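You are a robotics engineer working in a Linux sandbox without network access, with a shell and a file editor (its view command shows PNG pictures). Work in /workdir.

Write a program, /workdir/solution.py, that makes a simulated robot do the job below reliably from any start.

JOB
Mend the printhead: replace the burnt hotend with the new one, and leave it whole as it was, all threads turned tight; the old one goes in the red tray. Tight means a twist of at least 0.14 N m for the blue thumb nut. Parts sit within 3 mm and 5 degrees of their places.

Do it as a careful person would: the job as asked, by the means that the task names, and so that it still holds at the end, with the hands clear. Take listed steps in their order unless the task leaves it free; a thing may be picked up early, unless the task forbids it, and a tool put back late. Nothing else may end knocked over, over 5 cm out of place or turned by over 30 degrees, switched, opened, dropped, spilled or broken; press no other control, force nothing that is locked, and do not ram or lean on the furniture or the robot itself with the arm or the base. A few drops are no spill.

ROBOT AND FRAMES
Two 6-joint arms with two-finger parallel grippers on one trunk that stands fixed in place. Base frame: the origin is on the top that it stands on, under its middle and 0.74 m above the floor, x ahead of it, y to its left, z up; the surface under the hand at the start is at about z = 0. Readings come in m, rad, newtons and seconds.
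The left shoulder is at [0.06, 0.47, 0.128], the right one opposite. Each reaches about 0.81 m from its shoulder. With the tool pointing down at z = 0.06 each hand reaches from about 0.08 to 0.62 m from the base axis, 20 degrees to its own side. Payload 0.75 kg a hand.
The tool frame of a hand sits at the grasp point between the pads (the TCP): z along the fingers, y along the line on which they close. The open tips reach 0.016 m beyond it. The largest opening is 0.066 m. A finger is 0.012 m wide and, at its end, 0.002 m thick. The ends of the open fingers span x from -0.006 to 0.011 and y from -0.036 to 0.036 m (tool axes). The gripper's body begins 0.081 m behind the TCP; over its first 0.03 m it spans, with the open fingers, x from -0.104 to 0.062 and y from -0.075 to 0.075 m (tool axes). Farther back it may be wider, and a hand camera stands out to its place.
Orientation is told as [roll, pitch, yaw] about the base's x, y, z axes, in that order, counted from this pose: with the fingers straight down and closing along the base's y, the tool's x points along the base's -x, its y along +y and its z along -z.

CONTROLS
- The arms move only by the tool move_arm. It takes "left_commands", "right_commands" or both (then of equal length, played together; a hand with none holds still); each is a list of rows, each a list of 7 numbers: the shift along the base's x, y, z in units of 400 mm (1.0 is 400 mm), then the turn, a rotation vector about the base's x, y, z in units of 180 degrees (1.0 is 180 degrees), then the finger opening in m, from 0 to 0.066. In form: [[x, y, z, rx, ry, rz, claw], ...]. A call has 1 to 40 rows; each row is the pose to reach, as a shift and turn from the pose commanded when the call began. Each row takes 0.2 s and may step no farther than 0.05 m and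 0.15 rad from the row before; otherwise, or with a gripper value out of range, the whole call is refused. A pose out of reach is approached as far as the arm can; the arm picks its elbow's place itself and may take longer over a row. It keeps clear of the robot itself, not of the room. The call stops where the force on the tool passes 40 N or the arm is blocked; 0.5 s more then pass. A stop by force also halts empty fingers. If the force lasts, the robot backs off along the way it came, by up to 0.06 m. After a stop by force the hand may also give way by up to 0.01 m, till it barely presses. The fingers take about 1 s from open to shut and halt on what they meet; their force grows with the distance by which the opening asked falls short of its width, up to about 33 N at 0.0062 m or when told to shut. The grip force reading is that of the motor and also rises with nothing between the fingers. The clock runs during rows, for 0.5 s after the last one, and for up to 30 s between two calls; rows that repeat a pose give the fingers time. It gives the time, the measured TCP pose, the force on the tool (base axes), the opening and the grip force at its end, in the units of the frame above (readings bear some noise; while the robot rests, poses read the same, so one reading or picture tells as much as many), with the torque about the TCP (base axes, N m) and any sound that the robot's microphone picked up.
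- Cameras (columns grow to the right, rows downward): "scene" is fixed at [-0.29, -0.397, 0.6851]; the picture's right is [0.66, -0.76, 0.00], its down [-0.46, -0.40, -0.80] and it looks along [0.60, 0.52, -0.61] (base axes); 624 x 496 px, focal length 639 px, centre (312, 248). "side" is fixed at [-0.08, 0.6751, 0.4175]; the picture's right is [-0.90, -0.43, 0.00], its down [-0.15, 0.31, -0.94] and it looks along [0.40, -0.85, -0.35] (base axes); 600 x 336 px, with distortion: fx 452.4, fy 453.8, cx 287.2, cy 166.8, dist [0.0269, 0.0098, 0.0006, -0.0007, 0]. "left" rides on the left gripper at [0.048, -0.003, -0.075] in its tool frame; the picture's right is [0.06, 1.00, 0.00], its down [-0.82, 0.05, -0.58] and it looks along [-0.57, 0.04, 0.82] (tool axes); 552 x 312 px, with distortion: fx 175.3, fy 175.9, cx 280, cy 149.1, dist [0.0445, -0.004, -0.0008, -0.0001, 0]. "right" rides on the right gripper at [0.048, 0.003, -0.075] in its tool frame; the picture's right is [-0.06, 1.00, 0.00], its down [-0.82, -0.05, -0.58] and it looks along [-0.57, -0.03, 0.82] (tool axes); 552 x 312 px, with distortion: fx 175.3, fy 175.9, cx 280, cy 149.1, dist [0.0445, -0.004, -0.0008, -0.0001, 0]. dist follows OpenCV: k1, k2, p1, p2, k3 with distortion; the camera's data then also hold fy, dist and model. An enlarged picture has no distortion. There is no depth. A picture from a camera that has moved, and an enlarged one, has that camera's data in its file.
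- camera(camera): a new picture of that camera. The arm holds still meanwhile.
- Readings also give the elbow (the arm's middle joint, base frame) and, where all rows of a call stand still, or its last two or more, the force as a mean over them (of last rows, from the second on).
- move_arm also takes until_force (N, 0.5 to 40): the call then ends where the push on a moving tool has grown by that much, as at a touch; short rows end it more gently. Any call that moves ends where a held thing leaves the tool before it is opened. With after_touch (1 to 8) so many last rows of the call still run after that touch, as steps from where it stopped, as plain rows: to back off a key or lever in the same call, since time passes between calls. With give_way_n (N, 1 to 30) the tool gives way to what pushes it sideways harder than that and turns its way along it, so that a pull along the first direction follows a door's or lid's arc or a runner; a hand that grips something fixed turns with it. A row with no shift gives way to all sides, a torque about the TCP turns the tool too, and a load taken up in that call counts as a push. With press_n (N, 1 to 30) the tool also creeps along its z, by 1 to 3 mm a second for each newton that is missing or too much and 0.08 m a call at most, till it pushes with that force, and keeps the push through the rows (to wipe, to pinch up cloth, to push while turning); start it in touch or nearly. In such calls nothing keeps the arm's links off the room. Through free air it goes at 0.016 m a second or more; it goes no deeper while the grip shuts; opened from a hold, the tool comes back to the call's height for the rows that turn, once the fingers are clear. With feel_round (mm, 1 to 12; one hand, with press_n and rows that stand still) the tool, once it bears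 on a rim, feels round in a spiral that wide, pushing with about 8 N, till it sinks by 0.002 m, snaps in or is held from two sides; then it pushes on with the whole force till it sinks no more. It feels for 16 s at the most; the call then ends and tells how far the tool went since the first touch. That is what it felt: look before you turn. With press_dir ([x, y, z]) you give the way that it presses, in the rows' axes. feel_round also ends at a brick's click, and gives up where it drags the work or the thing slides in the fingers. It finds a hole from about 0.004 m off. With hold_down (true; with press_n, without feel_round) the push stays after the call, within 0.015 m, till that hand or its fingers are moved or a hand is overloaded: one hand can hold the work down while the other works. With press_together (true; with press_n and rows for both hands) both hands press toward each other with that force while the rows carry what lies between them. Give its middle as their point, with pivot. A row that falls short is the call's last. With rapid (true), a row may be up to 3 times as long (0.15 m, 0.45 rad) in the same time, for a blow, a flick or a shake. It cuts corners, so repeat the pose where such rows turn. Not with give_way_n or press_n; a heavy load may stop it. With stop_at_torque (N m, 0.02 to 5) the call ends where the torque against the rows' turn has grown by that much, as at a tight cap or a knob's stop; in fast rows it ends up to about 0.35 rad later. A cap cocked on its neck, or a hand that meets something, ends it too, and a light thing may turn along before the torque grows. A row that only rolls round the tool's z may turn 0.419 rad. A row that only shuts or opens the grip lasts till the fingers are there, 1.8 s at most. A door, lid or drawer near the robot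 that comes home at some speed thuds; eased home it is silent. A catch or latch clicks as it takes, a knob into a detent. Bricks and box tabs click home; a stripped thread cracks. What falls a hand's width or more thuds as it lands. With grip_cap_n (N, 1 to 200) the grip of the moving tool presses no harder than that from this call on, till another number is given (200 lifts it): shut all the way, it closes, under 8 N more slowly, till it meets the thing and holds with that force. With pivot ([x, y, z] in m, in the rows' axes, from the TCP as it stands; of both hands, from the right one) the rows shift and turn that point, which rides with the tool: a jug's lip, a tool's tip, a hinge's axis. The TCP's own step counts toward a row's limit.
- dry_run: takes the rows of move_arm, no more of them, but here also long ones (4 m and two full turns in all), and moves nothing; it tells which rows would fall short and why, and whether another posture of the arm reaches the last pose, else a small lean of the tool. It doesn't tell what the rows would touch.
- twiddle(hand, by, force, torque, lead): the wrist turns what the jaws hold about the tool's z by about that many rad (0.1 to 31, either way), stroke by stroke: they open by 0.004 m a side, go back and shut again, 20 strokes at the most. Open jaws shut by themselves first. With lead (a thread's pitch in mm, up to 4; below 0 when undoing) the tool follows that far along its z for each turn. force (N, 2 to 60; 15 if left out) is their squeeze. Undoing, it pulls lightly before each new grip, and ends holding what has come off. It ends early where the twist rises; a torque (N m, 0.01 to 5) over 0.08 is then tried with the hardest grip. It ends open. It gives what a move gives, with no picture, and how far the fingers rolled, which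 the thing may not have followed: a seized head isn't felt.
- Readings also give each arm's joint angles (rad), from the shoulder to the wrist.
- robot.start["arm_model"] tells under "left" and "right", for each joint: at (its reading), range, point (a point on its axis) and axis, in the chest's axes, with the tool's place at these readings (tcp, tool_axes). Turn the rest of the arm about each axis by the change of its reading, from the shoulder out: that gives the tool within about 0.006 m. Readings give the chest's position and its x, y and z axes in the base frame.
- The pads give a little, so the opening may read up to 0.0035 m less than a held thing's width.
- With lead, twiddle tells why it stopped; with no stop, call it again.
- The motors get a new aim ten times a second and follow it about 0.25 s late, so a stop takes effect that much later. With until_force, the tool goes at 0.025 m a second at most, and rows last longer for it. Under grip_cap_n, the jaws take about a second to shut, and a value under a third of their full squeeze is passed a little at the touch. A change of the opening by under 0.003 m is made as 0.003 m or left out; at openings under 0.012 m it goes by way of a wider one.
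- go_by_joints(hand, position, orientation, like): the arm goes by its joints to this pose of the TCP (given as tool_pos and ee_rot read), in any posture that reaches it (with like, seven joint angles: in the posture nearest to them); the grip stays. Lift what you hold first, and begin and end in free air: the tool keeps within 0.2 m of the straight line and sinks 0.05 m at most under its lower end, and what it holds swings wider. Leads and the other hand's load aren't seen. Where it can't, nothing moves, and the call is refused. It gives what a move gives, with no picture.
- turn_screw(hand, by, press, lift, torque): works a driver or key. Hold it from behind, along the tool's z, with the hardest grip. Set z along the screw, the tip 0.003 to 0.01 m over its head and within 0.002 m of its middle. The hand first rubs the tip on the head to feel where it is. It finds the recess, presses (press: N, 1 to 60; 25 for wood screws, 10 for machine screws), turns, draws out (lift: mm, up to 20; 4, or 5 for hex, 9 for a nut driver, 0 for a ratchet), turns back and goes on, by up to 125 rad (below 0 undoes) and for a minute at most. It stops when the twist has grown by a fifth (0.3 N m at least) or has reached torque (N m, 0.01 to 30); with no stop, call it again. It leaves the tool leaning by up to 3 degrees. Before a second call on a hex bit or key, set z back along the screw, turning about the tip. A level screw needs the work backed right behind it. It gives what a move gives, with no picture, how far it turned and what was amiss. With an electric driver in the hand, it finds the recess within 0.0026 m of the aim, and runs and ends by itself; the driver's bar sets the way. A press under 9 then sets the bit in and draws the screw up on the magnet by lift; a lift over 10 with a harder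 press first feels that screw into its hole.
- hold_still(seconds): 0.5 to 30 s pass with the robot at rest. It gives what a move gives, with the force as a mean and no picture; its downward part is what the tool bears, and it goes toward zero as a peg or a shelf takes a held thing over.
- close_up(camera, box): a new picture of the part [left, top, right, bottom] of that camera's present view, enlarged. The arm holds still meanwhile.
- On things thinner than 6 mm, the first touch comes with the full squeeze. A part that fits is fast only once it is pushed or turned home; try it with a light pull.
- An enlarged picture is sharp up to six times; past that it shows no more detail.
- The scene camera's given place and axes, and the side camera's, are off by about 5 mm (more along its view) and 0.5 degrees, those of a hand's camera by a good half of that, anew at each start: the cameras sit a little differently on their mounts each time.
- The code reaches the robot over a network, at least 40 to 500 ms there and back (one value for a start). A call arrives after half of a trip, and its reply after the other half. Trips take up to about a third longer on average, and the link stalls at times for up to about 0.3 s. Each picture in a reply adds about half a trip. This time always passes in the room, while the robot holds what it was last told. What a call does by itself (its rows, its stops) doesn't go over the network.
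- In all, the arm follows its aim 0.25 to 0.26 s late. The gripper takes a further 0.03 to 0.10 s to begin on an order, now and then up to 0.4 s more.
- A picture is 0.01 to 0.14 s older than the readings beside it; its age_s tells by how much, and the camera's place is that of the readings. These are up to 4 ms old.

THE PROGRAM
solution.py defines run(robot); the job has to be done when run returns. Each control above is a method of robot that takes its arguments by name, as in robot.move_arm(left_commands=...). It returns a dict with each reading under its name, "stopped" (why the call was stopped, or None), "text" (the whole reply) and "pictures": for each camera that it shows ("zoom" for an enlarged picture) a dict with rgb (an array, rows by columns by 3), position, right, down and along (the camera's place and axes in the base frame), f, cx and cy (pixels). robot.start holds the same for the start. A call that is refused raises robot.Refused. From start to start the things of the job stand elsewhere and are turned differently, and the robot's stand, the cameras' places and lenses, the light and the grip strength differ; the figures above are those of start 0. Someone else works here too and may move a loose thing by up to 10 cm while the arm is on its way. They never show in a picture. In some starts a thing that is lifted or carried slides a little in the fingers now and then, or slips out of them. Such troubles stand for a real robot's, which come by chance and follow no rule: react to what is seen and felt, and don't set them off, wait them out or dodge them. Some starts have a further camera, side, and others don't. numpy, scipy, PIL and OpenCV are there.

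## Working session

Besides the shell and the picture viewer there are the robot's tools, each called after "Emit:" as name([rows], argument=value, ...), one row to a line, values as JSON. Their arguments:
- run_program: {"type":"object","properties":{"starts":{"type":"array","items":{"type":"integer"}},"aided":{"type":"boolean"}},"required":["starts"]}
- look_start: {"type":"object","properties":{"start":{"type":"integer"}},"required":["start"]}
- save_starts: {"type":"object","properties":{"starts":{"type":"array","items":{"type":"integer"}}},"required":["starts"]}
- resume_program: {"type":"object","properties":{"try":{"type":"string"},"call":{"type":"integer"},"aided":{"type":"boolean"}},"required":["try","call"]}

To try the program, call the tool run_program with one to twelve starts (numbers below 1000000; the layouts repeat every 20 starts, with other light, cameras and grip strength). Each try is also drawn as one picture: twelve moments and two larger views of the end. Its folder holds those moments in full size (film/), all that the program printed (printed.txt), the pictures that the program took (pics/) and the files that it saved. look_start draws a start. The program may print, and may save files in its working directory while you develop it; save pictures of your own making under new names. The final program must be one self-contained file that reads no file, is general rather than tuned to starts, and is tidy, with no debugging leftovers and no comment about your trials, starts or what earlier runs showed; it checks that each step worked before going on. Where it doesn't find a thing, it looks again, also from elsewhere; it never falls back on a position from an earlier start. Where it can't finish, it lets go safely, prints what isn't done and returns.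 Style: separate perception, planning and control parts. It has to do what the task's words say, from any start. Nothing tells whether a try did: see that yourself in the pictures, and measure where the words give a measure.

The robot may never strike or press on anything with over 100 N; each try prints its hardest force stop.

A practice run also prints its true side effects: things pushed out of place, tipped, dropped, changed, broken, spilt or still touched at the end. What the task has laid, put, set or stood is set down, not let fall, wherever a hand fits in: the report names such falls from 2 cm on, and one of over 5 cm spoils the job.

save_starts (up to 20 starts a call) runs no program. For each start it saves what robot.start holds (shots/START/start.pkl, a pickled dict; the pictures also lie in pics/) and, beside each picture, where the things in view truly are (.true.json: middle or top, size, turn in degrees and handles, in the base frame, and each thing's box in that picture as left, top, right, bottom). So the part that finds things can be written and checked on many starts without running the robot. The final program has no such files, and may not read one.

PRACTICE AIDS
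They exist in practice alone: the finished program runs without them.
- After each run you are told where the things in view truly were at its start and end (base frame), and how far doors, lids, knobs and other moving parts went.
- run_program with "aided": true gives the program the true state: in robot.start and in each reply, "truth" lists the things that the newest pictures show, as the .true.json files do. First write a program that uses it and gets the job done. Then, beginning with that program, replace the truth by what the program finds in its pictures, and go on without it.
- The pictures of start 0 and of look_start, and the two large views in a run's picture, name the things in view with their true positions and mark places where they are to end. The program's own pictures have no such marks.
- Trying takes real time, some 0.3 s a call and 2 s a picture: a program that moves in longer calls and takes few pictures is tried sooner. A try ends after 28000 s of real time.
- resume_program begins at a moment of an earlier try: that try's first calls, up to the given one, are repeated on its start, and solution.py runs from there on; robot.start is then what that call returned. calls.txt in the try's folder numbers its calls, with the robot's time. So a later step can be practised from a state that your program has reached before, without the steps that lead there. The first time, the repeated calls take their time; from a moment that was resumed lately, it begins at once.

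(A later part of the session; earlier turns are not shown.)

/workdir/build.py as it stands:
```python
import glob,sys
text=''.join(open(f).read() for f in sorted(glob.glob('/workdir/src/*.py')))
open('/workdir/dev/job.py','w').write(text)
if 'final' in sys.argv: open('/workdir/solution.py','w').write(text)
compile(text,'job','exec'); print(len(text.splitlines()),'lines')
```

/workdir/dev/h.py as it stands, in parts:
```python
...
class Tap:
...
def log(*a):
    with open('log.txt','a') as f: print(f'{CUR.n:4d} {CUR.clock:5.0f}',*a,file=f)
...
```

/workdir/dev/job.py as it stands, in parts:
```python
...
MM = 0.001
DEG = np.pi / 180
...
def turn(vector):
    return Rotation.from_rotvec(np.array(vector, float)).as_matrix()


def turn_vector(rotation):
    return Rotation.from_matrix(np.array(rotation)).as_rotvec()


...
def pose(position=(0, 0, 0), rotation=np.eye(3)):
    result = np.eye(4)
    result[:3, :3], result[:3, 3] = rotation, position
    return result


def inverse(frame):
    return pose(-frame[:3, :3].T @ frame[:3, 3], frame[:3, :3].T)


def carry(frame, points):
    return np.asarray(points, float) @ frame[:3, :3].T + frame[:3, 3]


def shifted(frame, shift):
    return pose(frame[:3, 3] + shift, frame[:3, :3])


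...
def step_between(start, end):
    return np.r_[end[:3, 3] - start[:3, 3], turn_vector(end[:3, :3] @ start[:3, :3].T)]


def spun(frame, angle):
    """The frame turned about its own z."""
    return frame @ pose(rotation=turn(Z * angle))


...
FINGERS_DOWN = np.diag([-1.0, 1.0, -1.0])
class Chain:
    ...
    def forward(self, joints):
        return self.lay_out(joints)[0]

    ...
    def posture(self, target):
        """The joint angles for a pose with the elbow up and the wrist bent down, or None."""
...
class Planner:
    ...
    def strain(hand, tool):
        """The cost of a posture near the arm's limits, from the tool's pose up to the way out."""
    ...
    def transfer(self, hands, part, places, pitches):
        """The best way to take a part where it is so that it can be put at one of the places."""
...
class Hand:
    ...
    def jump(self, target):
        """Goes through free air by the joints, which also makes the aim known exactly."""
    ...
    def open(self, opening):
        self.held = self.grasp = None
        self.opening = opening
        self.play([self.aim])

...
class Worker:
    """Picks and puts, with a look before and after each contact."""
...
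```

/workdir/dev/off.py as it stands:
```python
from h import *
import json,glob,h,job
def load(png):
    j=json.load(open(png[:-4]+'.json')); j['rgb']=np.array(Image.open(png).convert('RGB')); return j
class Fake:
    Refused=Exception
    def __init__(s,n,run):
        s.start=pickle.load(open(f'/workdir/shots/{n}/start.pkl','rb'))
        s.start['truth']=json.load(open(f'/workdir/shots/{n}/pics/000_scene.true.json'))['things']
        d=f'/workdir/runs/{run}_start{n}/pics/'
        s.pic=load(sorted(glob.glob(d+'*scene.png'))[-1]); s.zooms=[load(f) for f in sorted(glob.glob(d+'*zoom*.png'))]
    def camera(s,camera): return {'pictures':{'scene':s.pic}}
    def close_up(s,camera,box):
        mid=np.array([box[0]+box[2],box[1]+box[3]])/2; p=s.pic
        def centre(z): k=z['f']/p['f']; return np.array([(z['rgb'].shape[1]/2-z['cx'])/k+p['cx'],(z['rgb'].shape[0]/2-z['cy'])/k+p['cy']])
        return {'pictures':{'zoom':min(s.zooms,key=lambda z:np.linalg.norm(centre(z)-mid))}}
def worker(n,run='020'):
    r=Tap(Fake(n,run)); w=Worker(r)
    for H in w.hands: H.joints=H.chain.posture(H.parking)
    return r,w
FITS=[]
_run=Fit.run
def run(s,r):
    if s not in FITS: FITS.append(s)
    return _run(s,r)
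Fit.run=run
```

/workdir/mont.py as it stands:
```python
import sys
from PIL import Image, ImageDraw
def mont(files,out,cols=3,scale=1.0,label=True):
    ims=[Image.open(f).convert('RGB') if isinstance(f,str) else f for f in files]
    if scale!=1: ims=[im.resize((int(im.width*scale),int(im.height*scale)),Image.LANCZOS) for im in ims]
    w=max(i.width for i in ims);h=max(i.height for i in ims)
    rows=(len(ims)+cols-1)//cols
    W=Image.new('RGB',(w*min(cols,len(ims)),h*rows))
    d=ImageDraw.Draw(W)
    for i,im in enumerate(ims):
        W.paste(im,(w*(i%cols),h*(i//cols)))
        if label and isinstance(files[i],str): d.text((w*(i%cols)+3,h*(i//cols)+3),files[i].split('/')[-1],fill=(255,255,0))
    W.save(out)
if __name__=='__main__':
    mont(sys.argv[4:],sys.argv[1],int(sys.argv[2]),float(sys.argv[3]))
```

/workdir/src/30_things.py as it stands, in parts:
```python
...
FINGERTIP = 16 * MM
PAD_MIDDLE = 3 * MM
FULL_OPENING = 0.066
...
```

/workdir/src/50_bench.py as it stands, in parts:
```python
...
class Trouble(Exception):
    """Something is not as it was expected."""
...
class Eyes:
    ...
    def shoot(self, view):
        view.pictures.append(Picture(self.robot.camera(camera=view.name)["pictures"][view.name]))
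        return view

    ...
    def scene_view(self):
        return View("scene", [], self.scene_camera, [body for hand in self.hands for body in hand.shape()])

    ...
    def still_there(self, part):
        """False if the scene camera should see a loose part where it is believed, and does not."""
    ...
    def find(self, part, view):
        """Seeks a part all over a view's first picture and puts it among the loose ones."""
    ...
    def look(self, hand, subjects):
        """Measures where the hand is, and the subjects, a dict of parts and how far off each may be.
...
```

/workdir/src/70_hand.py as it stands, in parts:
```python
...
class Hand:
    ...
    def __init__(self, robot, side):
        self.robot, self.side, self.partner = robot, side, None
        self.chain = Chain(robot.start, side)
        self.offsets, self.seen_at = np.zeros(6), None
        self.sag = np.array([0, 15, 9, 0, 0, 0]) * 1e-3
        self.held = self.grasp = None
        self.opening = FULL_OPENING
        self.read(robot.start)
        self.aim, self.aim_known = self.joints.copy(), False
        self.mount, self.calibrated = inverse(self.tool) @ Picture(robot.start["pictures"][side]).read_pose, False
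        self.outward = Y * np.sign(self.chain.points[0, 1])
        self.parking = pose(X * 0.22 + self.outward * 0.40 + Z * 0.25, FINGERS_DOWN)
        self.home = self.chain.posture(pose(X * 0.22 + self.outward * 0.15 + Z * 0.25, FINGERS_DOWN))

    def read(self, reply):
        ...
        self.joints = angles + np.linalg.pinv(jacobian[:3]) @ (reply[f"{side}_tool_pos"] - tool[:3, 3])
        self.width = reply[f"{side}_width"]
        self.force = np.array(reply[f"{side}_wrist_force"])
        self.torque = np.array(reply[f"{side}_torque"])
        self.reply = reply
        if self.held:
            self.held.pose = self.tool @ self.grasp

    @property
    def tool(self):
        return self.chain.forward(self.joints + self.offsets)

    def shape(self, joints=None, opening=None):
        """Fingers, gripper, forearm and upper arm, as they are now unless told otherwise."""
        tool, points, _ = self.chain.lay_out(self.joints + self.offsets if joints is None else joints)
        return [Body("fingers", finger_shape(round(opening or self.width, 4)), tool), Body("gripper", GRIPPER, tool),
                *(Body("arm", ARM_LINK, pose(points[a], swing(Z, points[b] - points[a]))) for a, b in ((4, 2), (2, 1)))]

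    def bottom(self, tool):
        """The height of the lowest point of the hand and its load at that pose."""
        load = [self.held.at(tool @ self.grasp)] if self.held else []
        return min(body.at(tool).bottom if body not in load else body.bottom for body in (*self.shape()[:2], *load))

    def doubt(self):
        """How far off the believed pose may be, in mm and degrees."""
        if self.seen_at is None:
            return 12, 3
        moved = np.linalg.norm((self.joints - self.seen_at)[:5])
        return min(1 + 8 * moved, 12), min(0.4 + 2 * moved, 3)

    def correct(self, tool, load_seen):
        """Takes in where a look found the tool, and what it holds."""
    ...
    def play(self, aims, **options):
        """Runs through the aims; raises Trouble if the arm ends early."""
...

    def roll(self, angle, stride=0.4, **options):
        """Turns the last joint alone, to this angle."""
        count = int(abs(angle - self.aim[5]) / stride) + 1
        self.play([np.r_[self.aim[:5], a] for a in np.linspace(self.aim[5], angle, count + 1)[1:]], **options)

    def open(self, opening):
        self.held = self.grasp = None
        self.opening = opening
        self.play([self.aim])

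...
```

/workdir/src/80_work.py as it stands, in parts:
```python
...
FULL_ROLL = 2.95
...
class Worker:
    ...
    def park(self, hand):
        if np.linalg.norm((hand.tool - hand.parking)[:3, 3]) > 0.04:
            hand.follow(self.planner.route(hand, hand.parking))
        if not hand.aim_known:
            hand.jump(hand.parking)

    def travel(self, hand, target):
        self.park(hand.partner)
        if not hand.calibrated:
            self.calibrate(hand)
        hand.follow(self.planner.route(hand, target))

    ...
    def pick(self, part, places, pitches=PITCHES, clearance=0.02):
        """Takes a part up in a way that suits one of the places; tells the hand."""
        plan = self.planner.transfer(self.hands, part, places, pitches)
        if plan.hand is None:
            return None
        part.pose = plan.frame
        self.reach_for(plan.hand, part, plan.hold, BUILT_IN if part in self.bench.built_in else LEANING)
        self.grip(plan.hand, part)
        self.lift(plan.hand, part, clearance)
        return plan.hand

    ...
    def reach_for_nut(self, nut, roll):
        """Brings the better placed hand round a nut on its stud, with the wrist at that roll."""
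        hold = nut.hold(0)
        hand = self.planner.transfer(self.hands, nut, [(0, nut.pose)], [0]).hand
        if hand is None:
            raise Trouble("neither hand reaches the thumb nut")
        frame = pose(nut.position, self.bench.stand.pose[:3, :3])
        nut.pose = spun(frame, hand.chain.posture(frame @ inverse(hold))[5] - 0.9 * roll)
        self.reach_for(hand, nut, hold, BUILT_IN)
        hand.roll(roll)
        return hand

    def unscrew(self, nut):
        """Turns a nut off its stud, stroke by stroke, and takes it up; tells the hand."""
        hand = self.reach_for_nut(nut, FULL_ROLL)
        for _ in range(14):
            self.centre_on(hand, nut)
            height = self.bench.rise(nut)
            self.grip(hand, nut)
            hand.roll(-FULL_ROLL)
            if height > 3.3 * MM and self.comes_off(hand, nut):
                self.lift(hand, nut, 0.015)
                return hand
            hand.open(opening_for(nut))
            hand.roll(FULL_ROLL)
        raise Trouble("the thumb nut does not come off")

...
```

```bash
cd /workdir; for s in 2 19; do grep look runs/021_start$s/log.txt | cut -c1-210; python3 dev/calls.py 021_start$s left 19 30; done; cat dev/calls.py
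```

```text
  10    16 look l bench (120, 161) corr 18.9 w44.9 cpu 0.5
  14    22 look l bench (276, 301) corr 3.5 | thumb nut [(95, 122), (59, 77)] at [  0.  -38.   96.9] z[-0.   0.1 57.3] T[  0 -38  96] y-90 t0 tool [ 4.  -3.5 56.5] w33.9 cpu 0.8
  18    26 look l bench (223, 257) corr 0.7 | thumb nut [(81, 130), (45, 59)] at [  0.1 -38.3  96.4] z[-0.1  0.  57.3] T[  0 -38  96] y-90 t0 tool [ 3.3 -1.4 20.8] w33.9 cpu 0.5
  23    32 look l bench (230, 280) corr 0.8 | thumb nut [(67, 131), (19, 36)] at [  0.2 -38.2  97.3] z[-0.   0.  57.3] T[  0 -38  96] y-90 t0 tool [-4.   0.3 11.3] w33.9 cpu 0.5
19 move 2 [244.4  29.7 118.8] [  3.7   3.5 -87.1] F [-1.2, 3.7, 1.0] T [0.05, -0.05, -0.05] w 33.9 0.1  
20 move 9 [244.9  29.5 116.4] [-4.  -3.4 98.4] F [0.7, -1.7, 0.7] T [0.08, 0.0, -0.06] w 33.9 0.0  
24 move 2 [243.2  35.6 118.1] [-4.1 -3.7 98.6] F [3.0, -8.4, 0.7] T [0.07, 0.08, 0.06] w 33.9 0.1  
25 move 1 [243.2  36.1 118.1] [-4.1 -3.8 98.5] F [0.4, -3.6, -0.5] T [0.0, 0.03, 0.07] w 19.9 18.0  
26 move 15 [256.2  40.4 121.5] [ -4.6   3.8 173.6] F [0.0, -0.6, 1.2] T [0.04, -0.01, 0.06] w 0.0 26.2 stopped in row 13 (left hand): the held thing left the tool; 
  10    14 look l bench (111, 152) corr 18.0 w45.1 cpu 0.4
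  14    19 look l bench (300, 317) corr 4.3 | thumb nut [(90, 122), (0, 0)] at [  0.  -37.9  97.4] z[-0.   0.1 57.3] T[  0 -38  96] y-90 t0 tool [ 2.3 -5.  59.2] w34.0 cpu 0.7
  18    22 look l bench (243, 263) corr 0.9 | thumb nut [(84, 133), (0, 0)] at [  0.  -37.8  97.4] z[-0.   0.1 57.3] T[  0 -38  96] y-90 t0 tool [ 3.3 -1.4 21.4] w34.0 cpu 0.4
  23    26 look l bench (239, 284) corr 0.3 | thumb nut [(67, 130), (0, 0)] at [ -0.  -37.9  96.8] z[-0.   0.1 57.3] T[  0 -38  96] y-90 t0 tool [-3.3  0.5 13.6] w34.0 cpu 0.5
19 move 2 [243.7  31.5 126.5] [  3.1   2.4 -84.2] F [-1.6, 3.2, 0.4] T [-0.07, -0.05, 0.03] w 34.0 0.0  
20 move 9 [243.2  31.6 125.3] [-3.  -2.4 99.1] F [-0.8, 1.9, -0.4] T [-0.06, -0.05, -0.11] w 34.0 0.1  
24 move 2 [241.4  37.  123.3] [-3.  -2.9 99.3] F [3.3, -9.3, 0.9] T [0.05, 0.08, 0.11] w 34.0 0.0  
25 move 2 [241.1  38.1 123.4] [-2.9 -3.2 99.2] F [1.7, -2.5, -2.2] T [-0.1, 0.03, 0.03] w 34.0 0.1  
26 move 2 [241.5  38.3 124.4] [-3.  -3.2 99.2] F [0.6, -3.1, -2.1] T [0.04, 0.05, 0.04] w 34.0 0.1  
27 move 2 [241.6  37.6 126.4] [-3.1 -2.8 99.2] F [-0.7, 1.2, -3.5] T [-0.13, 0.01, 0.02] w 34.0 0.0  
28 move 1 [241.5  37.6 126.6] [-3.2 -2.8 99. ] F [-0.1, -1.7, 0.6] T [0.08, -0.05, 0.04] w 19.2 18.2  
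29 move 15 [240.6  24.7 137.9] [  3.7  -0.7 -86.2] F [2.0, -4.0, -2.5] T [0.05, 0.03, -0.01] w 0.0 25.7 stopped in row 9 (left hand): the held thing left the tool;  
import pickle,glob,sys,numpy as np
np.set_printoptions(precision=1,suppress=True,linewidth=200)
d=glob.glob(f'/workdir/runs/{sys.argv[1]}*')[0]; h=sys.argv[2]; a,b=int(sys.argv[3]),int(sys.argv[4])
for n,name,k,r in pickle.load(open(d+'/log.pkl','rb')):
    if a<=n<=b and h+'_tool_pos' in r:
        print(n,name[:4],len(k.get(h+'_commands',[])),np.array(r[h+'_tool_pos'])*1e3,np.array(r[h+'_ee_rot'])*57.3,'F',r[h+'_wrist_force'],'T',r[h+'_torque'],'w %.1f'%(r[h+'_width']*1e3),r[h+'_grasp_force'],(r['stopped'] or '')[:60],r.get('sound') or '')
```

```bash
cd /workdir; ls runs/021_start19/film runs/021_start19/; cat runs/021_start19/calls.txt | tail -12 | cut -c1-200; python3 - <<'E'
import pickle,numpy as np
np.set_printoptions(precision=3,suppress=True,linewidth=200)
for s in (19,2):
  L=pickle.load(open(f'/workdir/runs/021_start{s}/log.pkl','rb'))
  for n,name,k,r in L[-4:]:
    if name=='move_arm': print(n,np.array(r['left_joint angles']),np.array(k['left_commands'])[[0,-1]].ravel())
  print(L[-1][3]['text'][:900])
E
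python3 mont.py view/a.png 3 0.8 $(ls runs/021_start19/film/*.png | tail -3)
```

```text
runs/021_start19/:
calls.txt
film
film.png
log.pkl
log.txt
m0010.jpg
m0014.jpg
m0018.jpg
m0023.jpg
pics
printed.txt
solution.py

runs/021_start19/film:
00_0s.png
01_4s.png
02_4s.png
03_8s.png
04_14s.png
05_14s.png
06_20s.png
07_20s.png
08_26s.png
09_31s.png
10_31s.png
11_36s.png
18 22.4 s close_up
19 23.8 s move_arm
20 26.2 s move_arm
21 26.3 s camera
22 26.5 s close_up
23 26.6 s close_up
24 28.1 s move_arm
25 29.1 s move_arm
26 30.3 s move_arm
27 31.3 s move_arm
28 32.7 s move_arm
29 35.6 s move_arm
26 [ 1.199  0.438  0.     1.304 -0.063  1.443  2.939] [ 0.    -0.    -0.002  0.     0.    -0.001  0.034  0.002 -0.001  0.004 -0.002 -0.001 -0.001  0.034]
27 [ 1.199  0.435  0.     1.304 -0.065  1.44   2.939] [-0.    -0.    -0.001  0.     0.     0.     0.034  0.    -0.001  0.003 -0.002 -0.    -0.     0.034]
28 [ 1.201  0.433  0.     1.304 -0.065  1.44   2.936] [0. 0. 0. 0. 0. 0. 0. 0. 0. 0. 0. 0. 0. 0.]
29 [ 1.21   0.421  0.     1.285 -0.058  1.407 -0.288] [ 0.    -0.     0.     0.008  0.002 -0.125  0.    -0.     0.    -0.    -0.008 -0.002  0.128  0.   ]
clock: 35.6
left_tool_pos: [0.2406, 0.0247, 0.1379]
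left_ee_rot: [0.065, -0.012, -1.505]
left_wrist_force: [2.0, -4.0, -2.5]
left_torque: [0.05, 0.03, -0.01]
left_width: 0.0
left_grasp_force: 25.7
left_joint angles: [1.21, 0.421, 0.0, 1.285, -0.058, 1.407, -0.288]
left_elbow: [0.1231, 0.304, 0.377]
right_tool_pos: [0.2185, -0.4001, 0.2515]
right_ee_rot: [0.003, -0.009, 0.002]
right_wrist_force: [0.6, -0.2, 0.9]
right_torque: [-0.05, -0.01, 0.01]
right_width: 0.0659
right_grasp_force: 0.2
right_joint angles: [0.414, -0.618, 0.0, 2.04, 0.0, 1.71, 0.412]
right_elbow: [-0.0551, -0.52, 0.4068]
left joints allow a turn about the tool's z of: [2.618, -3.316]
chest position: [0.0001, 0.0001, 0.1281]
chest axes: [[1.0, 0.0, 0.0], [0.0, 1.0, 0.0], [0.0, 0.0, 1.0]]
stopped in row 9 (left hand): the held thing left the tool; the commanded pose is now the measured one
24 [ 1.208  0.456  0.     1.297 -0.084  1.436  2.939] [ 0.002  0.001  0.013 -0.004 -0.002 -0.004  0.034 -0.003  0.017  0.019 -0.002 -0.003 -0.004  0.034]
25 [ 1.206  0.456  0.     1.297 -0.084  1.438  2.936] [0. 0. 0. 0. 0. 0. 0. 0. 0. 0. 0. 0. 0. 0.]
26 [ 1.183  0.45   0.     1.297 -0.098  1.435 -2.053] [ 0.     0.     0.     0.009  0.005 -0.124  0.    -0.    -0.    -0.    -0.009 -0.005  0.125  0.   ]
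clock: 41.0
left_tool_pos: [0.2562, 0.0404, 0.1215]
left_ee_rot: [-0.08, 0.066, 3.03]
left_wrist_force: [0.0, -0.6, 1.2]
left_torque: [0.04, -0.01, 0.06]
left_width: 0.0
left_grasp_force: 26.2
left_joint angles: [1.183, 0.45, 0.0, 1.297, -0.098, 1.435, -2.053]
left_elbow: [0.13, 0.3, 0.372]
right_tool_pos: [0.2188, -0.4005, 0.2521]
right_ee_rot: [0.002, -0.007, -0.002]
right_wrist_force: [1.6, 0.1, 0.2]
right_torque: [0.0, -0.03, 0.01]
right_width: 0.0659
right_grasp_force: 0.1
right_joint angles: [0.415, -0.616, 0.0, 2.039, -0.002, 1.712, 0.415]
right_elbow: [-0.0539, -0.5199, 0.407]
left joints allow a turn about the tool's z of: [0.873, -5.061]
chest position: [-0.0001, 0.0, 0.1282]
chest axes: [[1.0, 0.0, 0.0], [0.0, 1.0, 0.0], [0.0, 0.0, 1.0]]
stopped in row 13 (left hand): the held thing left the tool; the commanded pose is now the measured one
```

View /workdir/view/a.png

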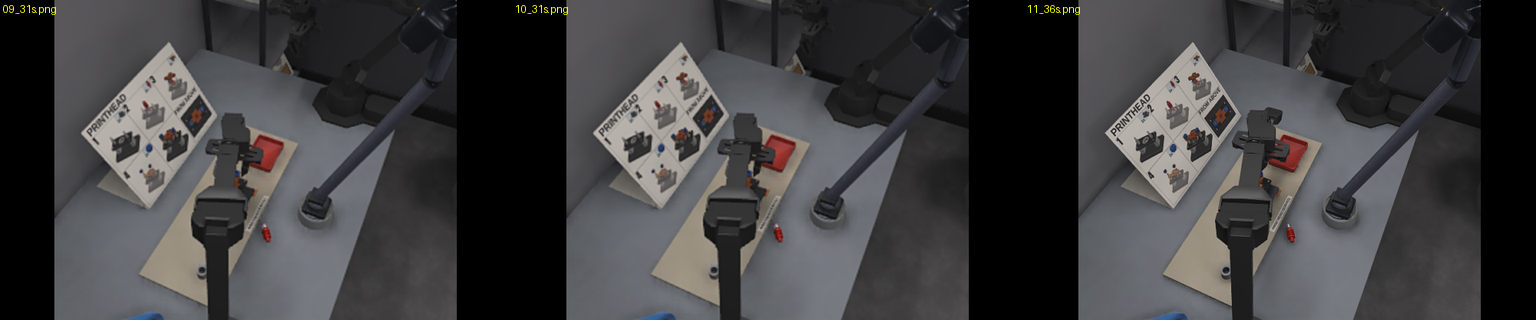

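```bash
cd /workdir
python3 - <<'E'
s=open('src/70_hand.py').read()
a=s.index('    def roll(self'); b=s.index('    def open(self')
s=s[:a]+'''    @property
    def roll(self):
        """The last joint's aim, counted anticlockwise as seen from behind the tool."""
        return self.aim[5] * self.roll_sign

    def roll_to(self, angle, stride=0.4, **options):
        """Turns the tool about the middle of its pads, with the three light joints of the wrist."""
        tool, jacobian = self.chain.jacobian(self.aim)
        sway = np.linalg.pinv(tool[:3, :2].T @ jacobian[:3, 3:5])
        aims = []
        for roll in np.linspace(self.roll, angle, int(abs(angle - self.roll) / stride) + 2)[1:]:
            back = PAD_MIDDLE * (X - turn(Z * (self.roll - roll)) @ X)
            aims.append(np.r_[self.aim[:3], self.aim[3:5] + sway @ back[:2], roll * self.roll_sign])
        self.play(aims, **options)

'''+s[b:]
s=s.replace('''        self.outward =''','''        self.roll_sign = -np.sign(self.chain.axes[5] @ self.chain.tool[:3, 2])
        self.outward =''')
open('src/70_hand.py','w').write(s)
s=open('src/80_work.py').read()
s=s.replace('''nut.pose = spun(frame, hand.chain.posture(frame @ inverse(hold))[5] - 0.9 * roll)''','''nut.pose = spun(frame, 0.9 * roll - hand.roll_sign * hand.chain.posture(frame @ inverse(hold))[5])''')
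s=s.replace('hand.roll(roll)','hand.roll_to(roll)').replace('reach_for_nut(nut, FULL_ROLL)','reach_for_nut(nut, -FULL_ROLL)')
s=s.replace('hand.roll(-FULL_ROLL)','hand.roll_to(FULL_ROLL)').replace('hand.roll(FULL_ROLL)','hand.roll_to(-FULL_ROLL)')
s=s.replace('''        plan = self.planner.transfer(self.hands, part, places, pitches)''','''        self.take_stock()
        plan = self.planner.transfer(self.hands, part, places, pitches)''')
s=s.replace('''        hold = nut.hold(0)
        hand = self''','''        self.take_stock()
        hold = nut.hold(0)
        hand = self''')
s=s.replace('''    def travel(self''','''    def take_stock(self):
        """With both hands out of the way, makes sure where each loose thing lies."""
        for hand in self.hands:
            self.park(hand)
        for part in list(self.bench.loose):
            if not self.eyes.still_there(part):
                self.seek(part)

    def seek(self, part):
        if not self.eyes.find(part, self.eyes.shoot(self.eyes.scene_view())):
            raise Trouble(f"the {part.name} is not in sight")

    def travel(self''')
open('src/80_work.py','w').write(s)
s=open('src/30_things.py').read()
s=s.replace('PAD_MIDDLE = 3 * MM','PAD_MIDDLE = 2.7 * MM')
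open('src/30_things.py','w').write(s)
E
python3 build.py; cd dev; python3 - <<'E'
from off import *
r,w=worker(1)
for H in w.hands:
    H.aim=H.chain.posture(pose([.28,0,.11],FINGERS_DOWN)); T0=H.chain.forward(H.aim); out=[]
    H.play=lambda aims,**k: out.extend(aims)
    H.roll_to(H.roll+3)
    print(H.roll_sign,[ (carry(H.chain.forward(a),[PAD_MIDDLE,0,0])-carry(T0,[PAD_MIDDLE,0,0]))/MM for a in out[::3]], turn_vector(H.chain.forward(out[0])[:3,:3]@T0[:3,:3].T)/DEG)
E
```

```text
1452 lines
1.0 [array([-0.,  0.,  0.]), array([-0.2,  0.1,  0. ]), array([-0.3, -0. ,  0. ])] [ 0.3  0.  21.5]
-1.0 [array([-0.,  0.,  0.]), array([-0.1,  0. ,  0. ]), array([-0.2, -0. ,  0. ])] [ 0.3 -0.  21.5]
```

Emit:
run_program(starts=[6,2,19], aided=true)

```text
start 6: the program ran to its end; ended at 341 s after 299 calls; force stops 0; side effects: none; picture: runs/022_start6/film.png
truly, at the start (base frame, m): new hotend middle [0.24, 0.217, 0.025], turned -98.0 degrees; orange fan cover middle [0.285, 0.02, 0.087], turned -90.0 degrees; blue thumb nut middle [0.285, 0.058, 0.108], turned -90.0 degrees; blue thumb nut middle [0.285, -0.018, 0.108], turned -90.0 degrees; burnt hotend middle [0.285, 0.02, 0.074], turned -90.0 degrees; head scrap top [0.27, -0.185, 0.016], turned -90.0 degrees; red tray middle [0.27, -0.185, 0.024], turned -90.0 degrees; printhead middle [0.285, 0.02, 0.06], turned -90.0 degrees; printhead kit board middle [0.3, 0.02, 0.019], turned -90.0 degrees; leaflet middle [0.576, -0.108, 0.133], turned -99.0 degrees; blue cloth middle [0.314, 0.465, 0.023], its own corners [[0.237, 0.488, 0.001], [0.244, 0.376, 0.007], [0.391, 0.499, 0.001], [0.298, 0.526, 0.018]], 21% lying open
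truly, at the end (base frame, m): new hotend middle [0.24, 0.217, 0.025], turned -98.0 degrees; orange fan cover middle [0.34, 0.193, 0.027], turned 0.0 degrees; blue thumb nut middle [0.361, 0.131, 0.019], turned 64.0 degrees; blue thumb nut middle [0.241, -0.085, 0.019], turned -94.0 degrees; burnt hotend middle [0.284, 0.02, 0.074], turned -90.0 degrees; head scrap top [0.27, -0.185, 0.016], turned -90.0 degrees; printhead middle [0.284, 0.02, 0.06], turned -90.0 degrees; printhead kit board middle [0.3, 0.02, 0.019], turned -90.0 degrees; red tray middle [0.27, -0.185, 0.024], turned -90.0 degrees; blue cloth middle [0.314, 0.465, 0.023], its own corners [[0.237, 0.488, 0.001], [0.244, 0.376, 0.007], [0.391, 0.499, 0.001], [0.298, 0.526, 0.018]], 21% lying open; leaflet middle [0.576, -0.108, 0.133], turned -99.0 degrees
y(path - self.sag + self.DEAD_BAND * np.r_[ways[:1], ways])
    ~~~~~~~~~^^^^^^^^^^^^^^^^^^^^^^^^^^^^^^^^^^^^^^^^^^^^^^^^^^^^^^^^^^
  File "/workdir/dev/job.py", line 1197, in play
    raise Trouble(f"the arm stopped: {reply['stopped'] or 'out of reach'}")
job.Trouble: the arm stopped: out of reach

start 2: the program ran to its end; ended at 450 s after 317 calls; force stops 0; side effects: hot end burnt is still touched; picture: runs/022_start2/film.png
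truly, at the start (base frame, m): new hotend middle [0.207, -0.023, 0.025], turned 17.0 degrees; orange fan cover middle [0.235, 0.07, 0.087], turned -90.0 degrees; blue thumb nut middle [0.235, 0.108, 0.108], turned -90.0 degrees; blue thumb nut middle [0.235, 0.032, 0.108], turned -90.0 degrees; burnt hotend middle [0.235, 0.07, 0.074], turned -90.0 degrees; head scrap top [0.22, -0.135, 0.016], turned -90.0 degrees; printhead middle [0.235, 0.07, 0.06], turned -90.0 degrees; printhead kit board middle [0.25, 0.07, 0.019], turned -90.0 degrees; leaflet middle [0.52, 0.005, 0.133], turned -77.0 degrees; red tray middle [0.22, -0.135, 0.024], turned -90.0 degrees; blue cloth middle [0.264, 0.515, 0.023], its own corners [[0.187, 0.538, 0.001], [0.194, 0.426, 0.007], [0.341, 0.549, 0.001], [0.248, 0.576, 0.018]], 21% lying open
truly, at the end (base frame, m): new hotend middle [0.207, -0.024, 0.024], turned 19.0 degrees; orange fan cover middle [0.286, 0.231, 0.027], turned -90.0 degrees; blue thumb nut middle [0.191, 0.182, 0.019], turned -98.0 degrees; blue thumb nut middle [0.239, 0.18, 0.019], turned -101.0 degrees; burnt hotend middle [0.223, -0.141, 0.05], turned 101.0 degrees; head scrap top [0.22, -0.135, 0.016], turned -90.0 degrees; red tray middle [0.22, -0.135, 0.024], turned -90.0 degrees; printhead middle [0.235, 0.07, 0.06], turned -90.0 degrees; printhead kit board middle [0.25, 0.07, 0.019], turned -90.0 degrees; blue cloth middle [0.264, 0.515, 0.023], its own corners [[0.187, 0.538, 0.001], [0.194, 0.426, 0.007], [0.341, 0.549, 0.001], [0.248, 0.576, 0.018]], 21% lying open; leaflet middle [0.52, 0.005, 0.133], turned -77.0 degrees
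^^^^
  File "/workdir/dev/h.py", line 58, in look
    try: _look(self,hand,subjects)
         ~~~~~^^^^^^^^^^^^^^^^^^^^
  File "/workdir/dev/job.py", line 964, in look
    raise Trouble(f"the {missing[0].name} is not where it was expected")
job.Trouble: the burnt hotend is not where it was expected

start 19: the program ran to its end; ended at 31 s after 25 calls; force stops 0; side effects: none; picture: runs/022_start19/film.png
truly, at the start (base frame, m): new hotend middle [0.104, 0.117, 0.011], turned 36.0 degrees; orange fan cover middle [0.235, 0.07, 0.087], turned -90.0 degrees; blue thumb nut middle [0.235, 0.108, 0.108], turned -90.0 degrees; blue thumb nut middle [0.235, 0.032, 0.108], turned -90.0 degrees; burnt hotend middle [0.235, 0.07, 0.074], turned -90.0 degrees; head scrap top [0.22, -0.135, 0.016], turned -90.0 degrees; printhead middle [0.235, 0.07, 0.06], turned -90.0 degrees; red tray middle [0.22, -0.135, 0.024], turned -90.0 degrees; printhead kit board middle [0.25, 0.07, 0.019], turned -90.0 degrees; leaflet middle [0.541, -0.027, 0.133], turned -91.0 degrees; blue cloth middle [0.264, 0.515, 0.023], its own corners [[0.187, 0.538, 0.001], [0.194, 0.426, 0.007], [0.341, 0.549, 0.001], [0.248, 0.576, 0.018]], 21% lying open
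truly, at the end (base frame, m): new hotend middle [0.104, 0.117, 0.011], turned 36.0 degrees; orange fan cover middle [0.235, 0.07, 0.087], turned -90.0 degrees; blue thumb nut middle [0.235, 0.108, 0.108], turned -90.0 degrees; blue thumb nut middle [0.235, 0.032, 0.108], turned -90.0 degrees; burnt hotend middle [0.235, 0.07, 0.074], turned -90.0 degrees; head scrap top [0.22, -0.135, 0.016], turned -90.0 degrees; printhead middle [0.235, 0.07, 0.06], turned -90.0 degrees; printhead kit board middle [0.25, 0.07, 0.019], turned -90.0 degrees; red tray middle [0.22, -0.135, 0.024], turned -90.0 degrees; leaflet middle [0.541, -0.027, 0.133], turned -91.0 degrees
^^^^^^^
  File "/workdir/dev/h.py", line 58, in look
    try: _look(self,hand,subjects)
         ~~~~~^^^^^^^^^^^^^^^^^^^^
  File "/workdir/dev/job.py", line 964, in look
    raise Trouble(f"the {missing[0].name} is not where it was expected")
job.Trouble: the thumb nut is not where it was expected
```

```bash
cd /workdir; cat > dev/lg.sh <<'E'
#!/bin/bash
# lg.sh run from to : compact log
awk -v a=${2:-0} -v b=${3:-99999} '($1+0>=a && $1+0<=b && $1 ~ /^[0-9]+$/) || /^[A-Za-z.]*(Error|Trouble|Refused)/ || /line [0-9]+, in/' /workdir/runs/$1*/log.txt | sed -E 's/ +/ /g; s/\[ /[/g; s/ cpu [0-9.]+//; s/ ?57\.[0-9]\]/]/; s/look //; s/bench //; s/thumb //; s/, /\//g; s/File "[^"]*"//' | cut -c1-190
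E
chmod +x dev/lg.sh; dev/lg.sh 022_start19; echo; dev/lg.sh 022_start2 225; echo; dev/lg.sh 022_start6 245; python3 mont.py view/a.png 1 1 runs/022_start19/m0025.jpg runs/022_start2/m0317.jpg
```

```text
 6 4 tray True [-14.9 -204.9 0. ] z[0. 0.] T[-15 -205 12] y-90 t0
 7 4 new hotend True [-131.2 47. -1.1] z[-33.4 46.5 0. ] T[-131 47 -1] y36 t90
 12 15 l (114/156) corr 18.0 w45.1
 16 24 l (260/323) corr 3.8 | nut [(70/120)/(0/0)] at [0. -38. 96.8] z[0. -0.] T[0 -38 96] y-90 t0 tool [-0.2 3.6 57.7] w34.0
 20 27 l (259/317) corr 1.0 | nut [(72/134)/(0/0)] at [0.1 -38. 97.1] z[0.1 -0.] T[0 -38 96] y-90 t0 tool [0.5 1.9 22.4] w34.0
 25 30 l (292/361) corr 0.6 | nut [(61/135)/(0/0)] at [0.1 -38.1 97.1] z[0.1 -0.] T[0 -38 96] y-90 t0 tool [3.4 1.6 14.2] w34.0
 25 30 Traceback (most recent call last):
 /line 71/in run
 /line 10/in run
 /line 1430/in unscrew
 /line 1410/in centre_on
 /line 58/in look
 /line 964/in look
job.Trouble: the nut is not where it was expected

 227 320 l (251/276) corr 0.2 | nut [(54/94)/(10/28)] at [0. 37.9 102.7] z[0.6 -0.6] T[0 38 102] y105 t0 tool [1.5 0.1 15.4] w19.5
 231 323 l (256/282) corr 0.5 | nut [(57/93)/(16/27)] at [-0.4 38. 104.3] z[0.6 -0.7] T[-1 38 105] y105 t0 tool [1.3 -0.1 15.9] w19.5
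 235 326 l (293/318) corr 0.9 | nut [(56/93)/(16/27)] at [-0.6 39.1 118.9] z[1. -2.9] T[-1 39 119] y105 t0 tool [1.1 0.1 15.9] w19.5
 239 339 l (182/236) corr 3.5 | nut [(40/98)/(44/46)] at [-43.2 108.2 35.5] z[-1.1 -0.3] T[-44 108 36] y-98 t2 tool [1.3 0. 15.6] w19.5
 243 343 l (134/164) corr 1.7 | nut [(39/97)/(46/50)] at [-42.1 111.6 13.3] z[-0.6 -1.9] T[-43 112 13] y-98 t2 tool [1.3 0.1 15.5] w19.5
 247 346 l (121/147) corr 0.6 | nut [(42/96)/(36/46)] at [-43.7 111.9 6.3] z[-0.6 -2.2] T[-44 112 7] y-98 t1 tool [1.3 0.1 15.5] w19.5
 252 352 l (129/162) corr 1.1 | nut [(81/130)/(59/68)] at [-44. 112. 6.4] z[-1. -2.8] T[-44 112 7] y-98 t0 tool [1.1 1.7 47.9] w34.3
 252 352 [cp nut1]
 261 368 l (332/382) corr 4.1 | fan cover [(278/318)/(230/277)] at [0. 0.1 75.4] z[0.1 0.2] T[0 0 76] y-90 t0 tool [2.8 -0.9 46.3] w65.9
 265 373 l (258/307) corr 0.6 | fan cover [(316/380)/(197/246)] at [0.1 0.1 75.4] z[0.2 0.3] T[0 0 76] y-90 t0 tool [1.1 -0.5 12.5] w65.9
 271 380 l (232/241) corr 1.6 | fan cover [(335/394)/(219/249)] at [-0.9 3.1 117.6] z[0.5 -0.5] T[-1 3 118] y-90 t1 tool [2.7 -0. 10.6] w53.0
 275 385 l (264/299) corr 5.6 | fan cover [(339/387)/(211/242)] at [49.6 161.8 34.8] z[0.5 -0.5] T[49 162 35] y-90 t1 tool [2.8 -0. 17.6] w53.0
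 279 389 l (217/261) corr 0.6 | fan cover [(331/393)/(189/241)] at [52.2 159.9 19.8] z[-0.1 0.1] T[51 160 20] y-90 t0 tool [2.8 0. 17.8] w53.0
 283 393 l (205/240) corr 0.3 | fan cover [(342/393)/(179/235)] at [51.9 160.3 14.3] z[0.1 -0.3] T[51 161 15] y-90 t1 tool [2.8 0. 17.8] w53.0
 288 398 l (298/340) corr 0.7 | fan cover [(333/372)/(243/311)] at [52.1 160.2 14.3] z[0.2 0.3] T[51 161 15] y-90 t0 tool [1.1 1.1 48.6] w65.9
 288 398 [cp cover]
 297 415 r (118/163) corr 9.5 w44.9
 301 421 r (342/446) corr 2.4 | burnt hotend [(44/67)/(28/28)] at [-0.1 0.1 62.7] z[0. -0.] T[0 0 62] y-90 t0 tool [-35. -6. 48.3] w35.9
 305 425 r (359/498) corr 1.2 | burnt hotend [(52/77)/(0/0)] at [0. -0.2 62.8] z[-0. -0.1] T[0 0 62] y-90 t0 tool [-10.8 1.2 18.8] w35.9
 312 433 r (373/442) corr 1.7 | burnt hotend [(57/67)/(0/0)] at [0.9 -3.2 94.9] z[-0.2 1.1] T[1 -3 95] y-90 t1 tool [-3.6 -0.1 17.2] w20.3
 317 448 r (127/164) corr 6.9 | burnt hotend [(1/72)/(1/96)] at [-15.4 -206.1 42.7] z[57.3 -0.4 0.3] T[-12 -211 38] y101 t88 tool [-8.7 -4.9 16.4] w20.3
 317 448 Traceback (most recent call last):
 /line 71/in run
 /line 17/in run
 /line 1385/in set_down
 /line 1371/in bring_over
 /line 58/in look
 /line 964/in look
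job.Trouble: the burnt hotend is not where it was expected

 247 273 l (108/131) corr 0.8 | nut [(74/99)/(31/34)] at [77.2 111.2 6.4] z[-0.6 -0.6] T[77 111 7] y64 t4 tool [3.2 0. 15.2] w19.6
 252 277 l (146/176) corr 0.4 | nut [(96/129)/(57/58)] at [77.2 110.9 6. ] z[-2.2 -3.3] T[77 111 7] y64 t0 tool [2.3 -3.3 44.2] w33.4
 252 277 [cp nut1]
 261 290 l (465/512) corr 2.1 | fan cover [(277/321)/(207/232)] at [0. 0.1 75.4] z[0.1 0.1] T[0 0 76] y-90 t0 tool [-5.7 -1.7 45.5] w65.5
 265 293 l (438/491) corr 0.6 | fan cover [(307/391)/(197/223)] at [0.1 0.1 75.3] z[0.2 0.2] T[0 0 76] y-90 t0 tool [1.3 0.6 14.5] w65.5
 274 301 l (296/311) corr 0.6 | fan cover [(301/371)/(188/224)] at [0.3 1.1 119.1] z[1. -0.1] T[1 1 119] y-90 t1 tool [3. 0.1 9. ] w53.0
 279 314 l (239/287) corr 0.9 | fan cover [(320/371)/(111/119)] at [55.2 170.8 46.1] z[-0.4 1.2] T[55 171 46] y0 t1 tool [3. 0.2 8.9] w53.0
 283 316 l (156/211) corr 0.1 | fan cover [(304/370)/(95/109)] at [55.9 173.1 22.1] z[-0.2 0.1] T[56 173 22] y0 t1 tool [3. 0.1 8.9] w53.0
 287 319 l (130/177) corr 0.6 | fan cover [(308/375)/(96/106)] at [55.8 173.1 14.4] z[-0. 0.] T[56 173 15] y0 t1 tool [3. 0.1 8.9] w53.0
 292 322 l (202/233) corr 0.3 | fan cover [(308/392)/(176/197)] at [56. 173.2 14.2] z[0.2 0.4] T[56 173 15] y0 t0 tool [-4.7 1.5 41.7] w65.9
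 292 322 [cp cover]
 299 341 Traceback (most recent call last):
 /line 71/in run
 /line 17/in run
 /line 1398/in pick
 /line 1340/in reach_for
 /line 1315/in travel
 /line 1212/in follow
 /line 1197/in play
job.Trouble: the arm stopped: out of reach
```

View /workdir/view/a.png

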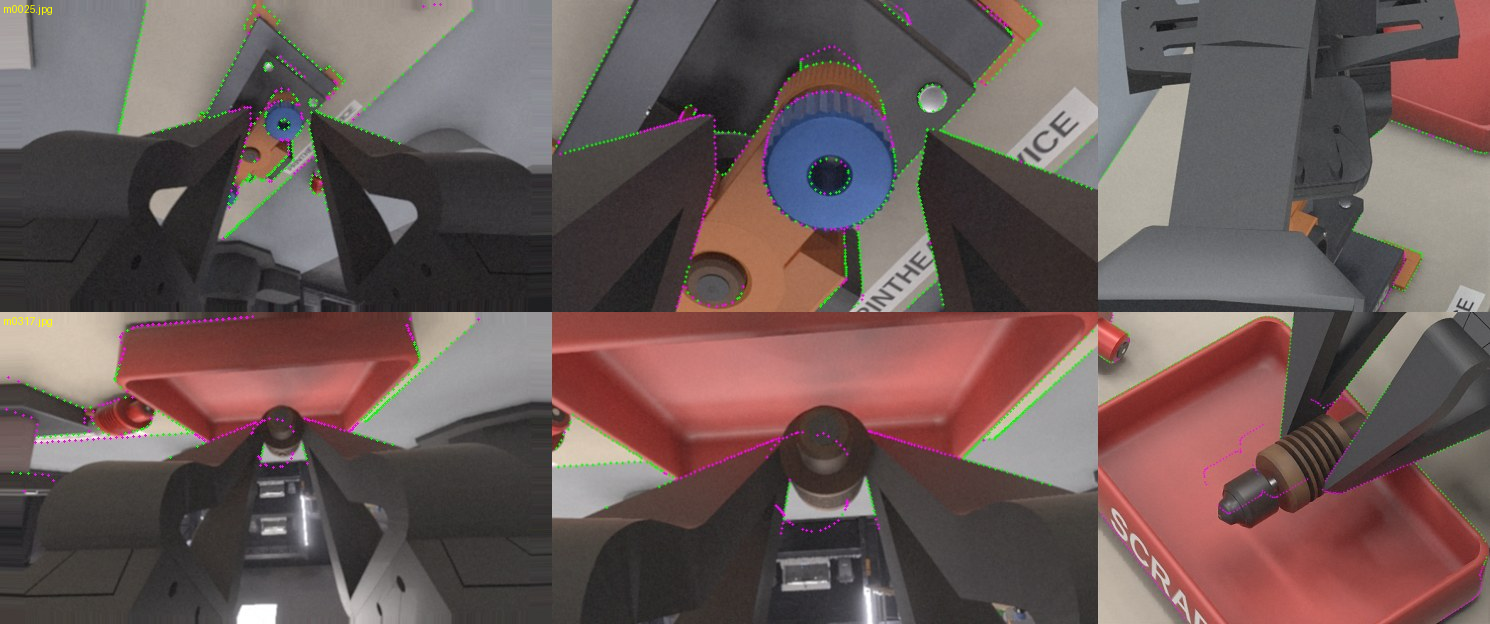

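```bash
cd /workdir; python3 - <<'E'
import pickle,numpy as np,sys
sys.path.insert(0,'dev')
from h import *
np.set_printoptions(precision=3,suppress=True,linewidth=200)
L=pickle.load(open(f'/workdir/runs/022_start6/log.pkl','rb'))
for n,name,k,r in L[-2:]:
    print(n,name,list(k),len(list(k.values())[0]))
print(r['text'][:1500])
E
for s in 6 2; do grep -c look runs/022_start$s/log.txt; grep -E "cp nut|SOUND" runs/022_start$s/log.txt; done; dev/lg.sh 022_start6 12 125 | grep -o "at \[.*" | cut -c1-110
```

```text
298 close_up ['camera', 'box'] 5
299 move_arm ['right_commands'] 35
clock: 340.6
left_tool_pos: [0.2201, 0.3962, 0.2511]
left_ee_rot: [-0.03, -0.035, 0.068]
left_wrist_force: [0.7, -0.1, 0.6]
left_torque: [0.01, -0.07, -0.07]
left_width: 0.0659
left_grasp_force: 0.0
left_joint angles: [0.422, -0.632, 0.0, 2.051, 0.009, 1.679, 0.492]
left_elbow: [-0.0581, 0.5229, 0.4051]
right_tool_pos: [0.3235, -0.0643, 0.2076]
right_ee_rot: [-0.333, 0.902, 2.466]
right_wrist_force: [-1.1, -7.9, -2.4]
right_torque: [0.03, 0.07, -0.1]
right_width: 0.0367
right_grasp_force: 0.1
right_joint angles: [1.335, 0.379, 0.0, 1.395, -0.951, 1.473, -1.14]
right_elbow: [0.0991, -0.3081, 0.385]
right hand out of reach, approached as far as the arm can: row 28 (row 28: the arm would meet the robot's body; short by 0.005 m and 0.035 rad)
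right joints allow a turn about the tool's z of: [4.189, -1.92]
chest position: [-0.0, 0.0, 0.1279]
chest axes: [[1.0, 0.0, 0.0], [0.0, 1.0, 0.0], [0.0, 0.0, 1.0]]
52
 134   148 [cp nut0]
 252   277 [cp nut1]
60
 133   186 [cp nut0]
 252   352 [cp nut1]
at [-0. -38.1 96.8] z[-0. 0.] T[0 -38 96] y-90 t0 tool [3.6 -1.1 58.5] w34.0
at [0. -38.4 96.8] z[-0. 0.1] T[0 -38 96] y-90 t0 tool [2. -2. 20.4] w34.0
at [-0.1 -38.4 96.7] z[-0. 0.1] T[0 -38 96] y-90 t0 tool [2.3 -1. 14.1] w34.0
at [-0.1 -38.4 97.5] z[-0. 0.1] T[0 -38 97] y-115 t0 tool [1.9 -0.1 14.7] w33.6
at [-0.1 -38.4 98.5] z[-0. 0.2] T[0 -38 98] y-136 t0 tool [3.4 -0.3 13.8] w34.6
at [-0.1 -38.4 99.5] z[-0. 0.2] T[0 -38 99] y-160 t0 tool [3.2 0.2 12.9] w33.6
at [-0.1 -38.4 100.3] z[-0. 0.3] T[0 -38 100] y177 t0 tool [2.5 -0.4 12.6] w34.6
at [-0.2 -38.3 101.2] z[-0.1 0.3] T[0 -38 101] y153 t0 tool [3. -0. 15.2] w19.6
at [-0.2 -38.3 101.2] z[-0.1 0.4] T[0 -38 101] y153 t0 tool [3.7 -0. 16.7] w19.8
at [-0.2 -38.4 101.3] z[-0.1 0.4] T[0 -38 101] y153 t0 tool [3.8 0.6 17. ] w33.6
at [-0.2 -38.4 102.1] z[-0.1 0.5] T[0 -38 102] y130 t0 tool [3. 0. 14.8] w19.6
at [-0.2 -38.4 102.1] z[-0.1 0.5] T[0 -38 102] y130 t0 tool [3. -0.1 14.7] w19.6
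at [-0.1 -38.4 102.3] z[-0.1 0.6] T[0 -38 102] y130 t0 tool [3.7 -0. 13.1] w33.6
at [-0. -38.2 102.5] z[-0.1 0.6] T[0 -38 103] y107 t1 tool [3.6 0. 13.6] w19.6
at [-0.1 -38.4 102.8] z[-0.1 0.7] T[-1 -39 103] y107 t1 tool [3.9 0. 13.7] w19.6
at [0.1 -38.3 102.6] z[-0.1 0.7] T[0 -38 102] y107 t0 tool [3.5 0.8 12.9] w33.6
at [-0.1 -38.2 103.3] z[-0.1 0.8] T[0 -38 103] y86 t0 tool [3. 0.1 13.2] w19.6
at [-0.1 -38.3 105.1] z[-0.1 0.8] T[-1 -38 105] y86 t0 tool [3.1 0.1 13.2] w19.6
at [-0.6 -39.3 118.1] z[-0.7 1.5] T[-1 -39 118] y86 t0 tool [3.1 0. 12.7] w19.6
at [-42. -100.9 38.4] z[-1.9 -0.2] T[-42 -101 37] y-95 t2 tool [3.4 0.1 12.4] w19.6
at [-43.4 -102. 12.3] z[-1.4 -1.5] T[-44 -102 12] y-94 t2 tool [3.5 -0. 12.3] w19.6
```

```bash
cd /workdir; cat > solution.py <<'E'
import sys; sys.path.insert(0,'/workdir/dev')
from h import *
@guarded
def run(robot):
    robot=Tap(robot); w=Worker(robot); rng=np.random.default_rng(0); out=[]
    for H in w.hands: H.jump(H.parking)
    while len(out)<420:
        H=w.hands[len(out)%2]
        az,lean=rng.uniform(-1.9,1.9),rng.uniform(0,70)*DEG
        T=pose([rng.uniform(0.05,0.33),rng.uniform(-0.25,0.25),rng.uniform(0.02,0.2)],turn(Z*az)@turn(-Y*lean)@turn(Z*rng.choice([0,np.pi]))@FINGERS_DOWN)
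        q=H.chain.posture(T); q1=H.chain.posture(shifted(T,Z*0.15))
        if q is None or q1 is None or Planner.strain(H,T)==np.inf: continue
        path=list(np.linspace(H.aim,q1,7)[1:])+list(np.linspace(q1,q,9)[1:]); S=H.chain.forward(H.aim)
        rows=[[*map(float,s[:3]/.4),*map(float,s[3:]/np.pi),0.036] for s in (step_between(S,H.chain.forward(a)) for a in path)]
        try: r=robot.dry_run(**{H.side+'_commands':rows})['text']
        except robot.Refused as e: r='REFUSED '+str(e)
        out.append((H.side,path,r))
    pickle.dump(out,open('dry.pkl','wb'))
E
```

```text
(no output)
```

Emit:
run_program(starts=[6], aided=true)

```text
start 6: the program ran to its end; ended at 42 s after 422 calls; force stops 0; side effects: none; picture: runs/023_start6/film.png
truly, at the start (base frame, m): new hotend middle [0.24, 0.217, 0.025], turned -98.0 degrees; orange fan cover middle [0.285, 0.02, 0.087], turned -90.0 degrees; blue thumb nut middle [0.285, 0.058, 0.108], turned -90.0 degrees; blue thumb nut middle [0.285, -0.018, 0.108], turned -90.0 degrees; burnt hotend middle [0.285, 0.02, 0.074], turned -90.0 degrees; head scrap top [0.27, -0.185, 0.016], turned -90.0 degrees; red tray middle [0.27, -0.185, 0.024], turned -90.0 degrees; printhead middle [0.285, 0.02, 0.06], turned -90.0 degrees; printhead kit board middle [0.3, 0.02, 0.019], turned -90.0 degrees; leaflet middle [0.576, -0.108, 0.133], turned -99.0 degrees; blue cloth middle [0.314, 0.465, 0.023], its own corners [[0.237, 0.488, 0.001], [0.244, 0.376, 0.007], [0.391, 0.499, 0.001], [0.298, 0.526, 0.018]], 21% lying open
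truly, at the end (base frame, m): new hotend middle [0.24, 0.217, 0.025], turned -98.0 degrees; orange fan cover middle [0.285, 0.02, 0.087], turned -90.0 degrees; blue thumb nut middle [0.285, 0.058, 0.108], turned -90.0 degrees; blue thumb nut middle [0.285, -0.018, 0.108], turned -90.0 degrees; burnt hotend middle [0.285, 0.02, 0.074], turned -90.0 degrees; head scrap top [0.27, -0.185, 0.016], turned -90.0 degrees; blue cloth middle [0.314, 0.465, 0.023], its own corners [[0.237, 0.488, 0.001], [0.244, 0.376, 0.007], [0.391, 0.499, 0.001], [0.298, 0.526, 0.018]], 21% lying open; red tray middle [0.27, -0.185, 0.024], turned -90.0 degrees; printhead middle [0.285, 0.02, 0.06], turned -90.0 degrees
```

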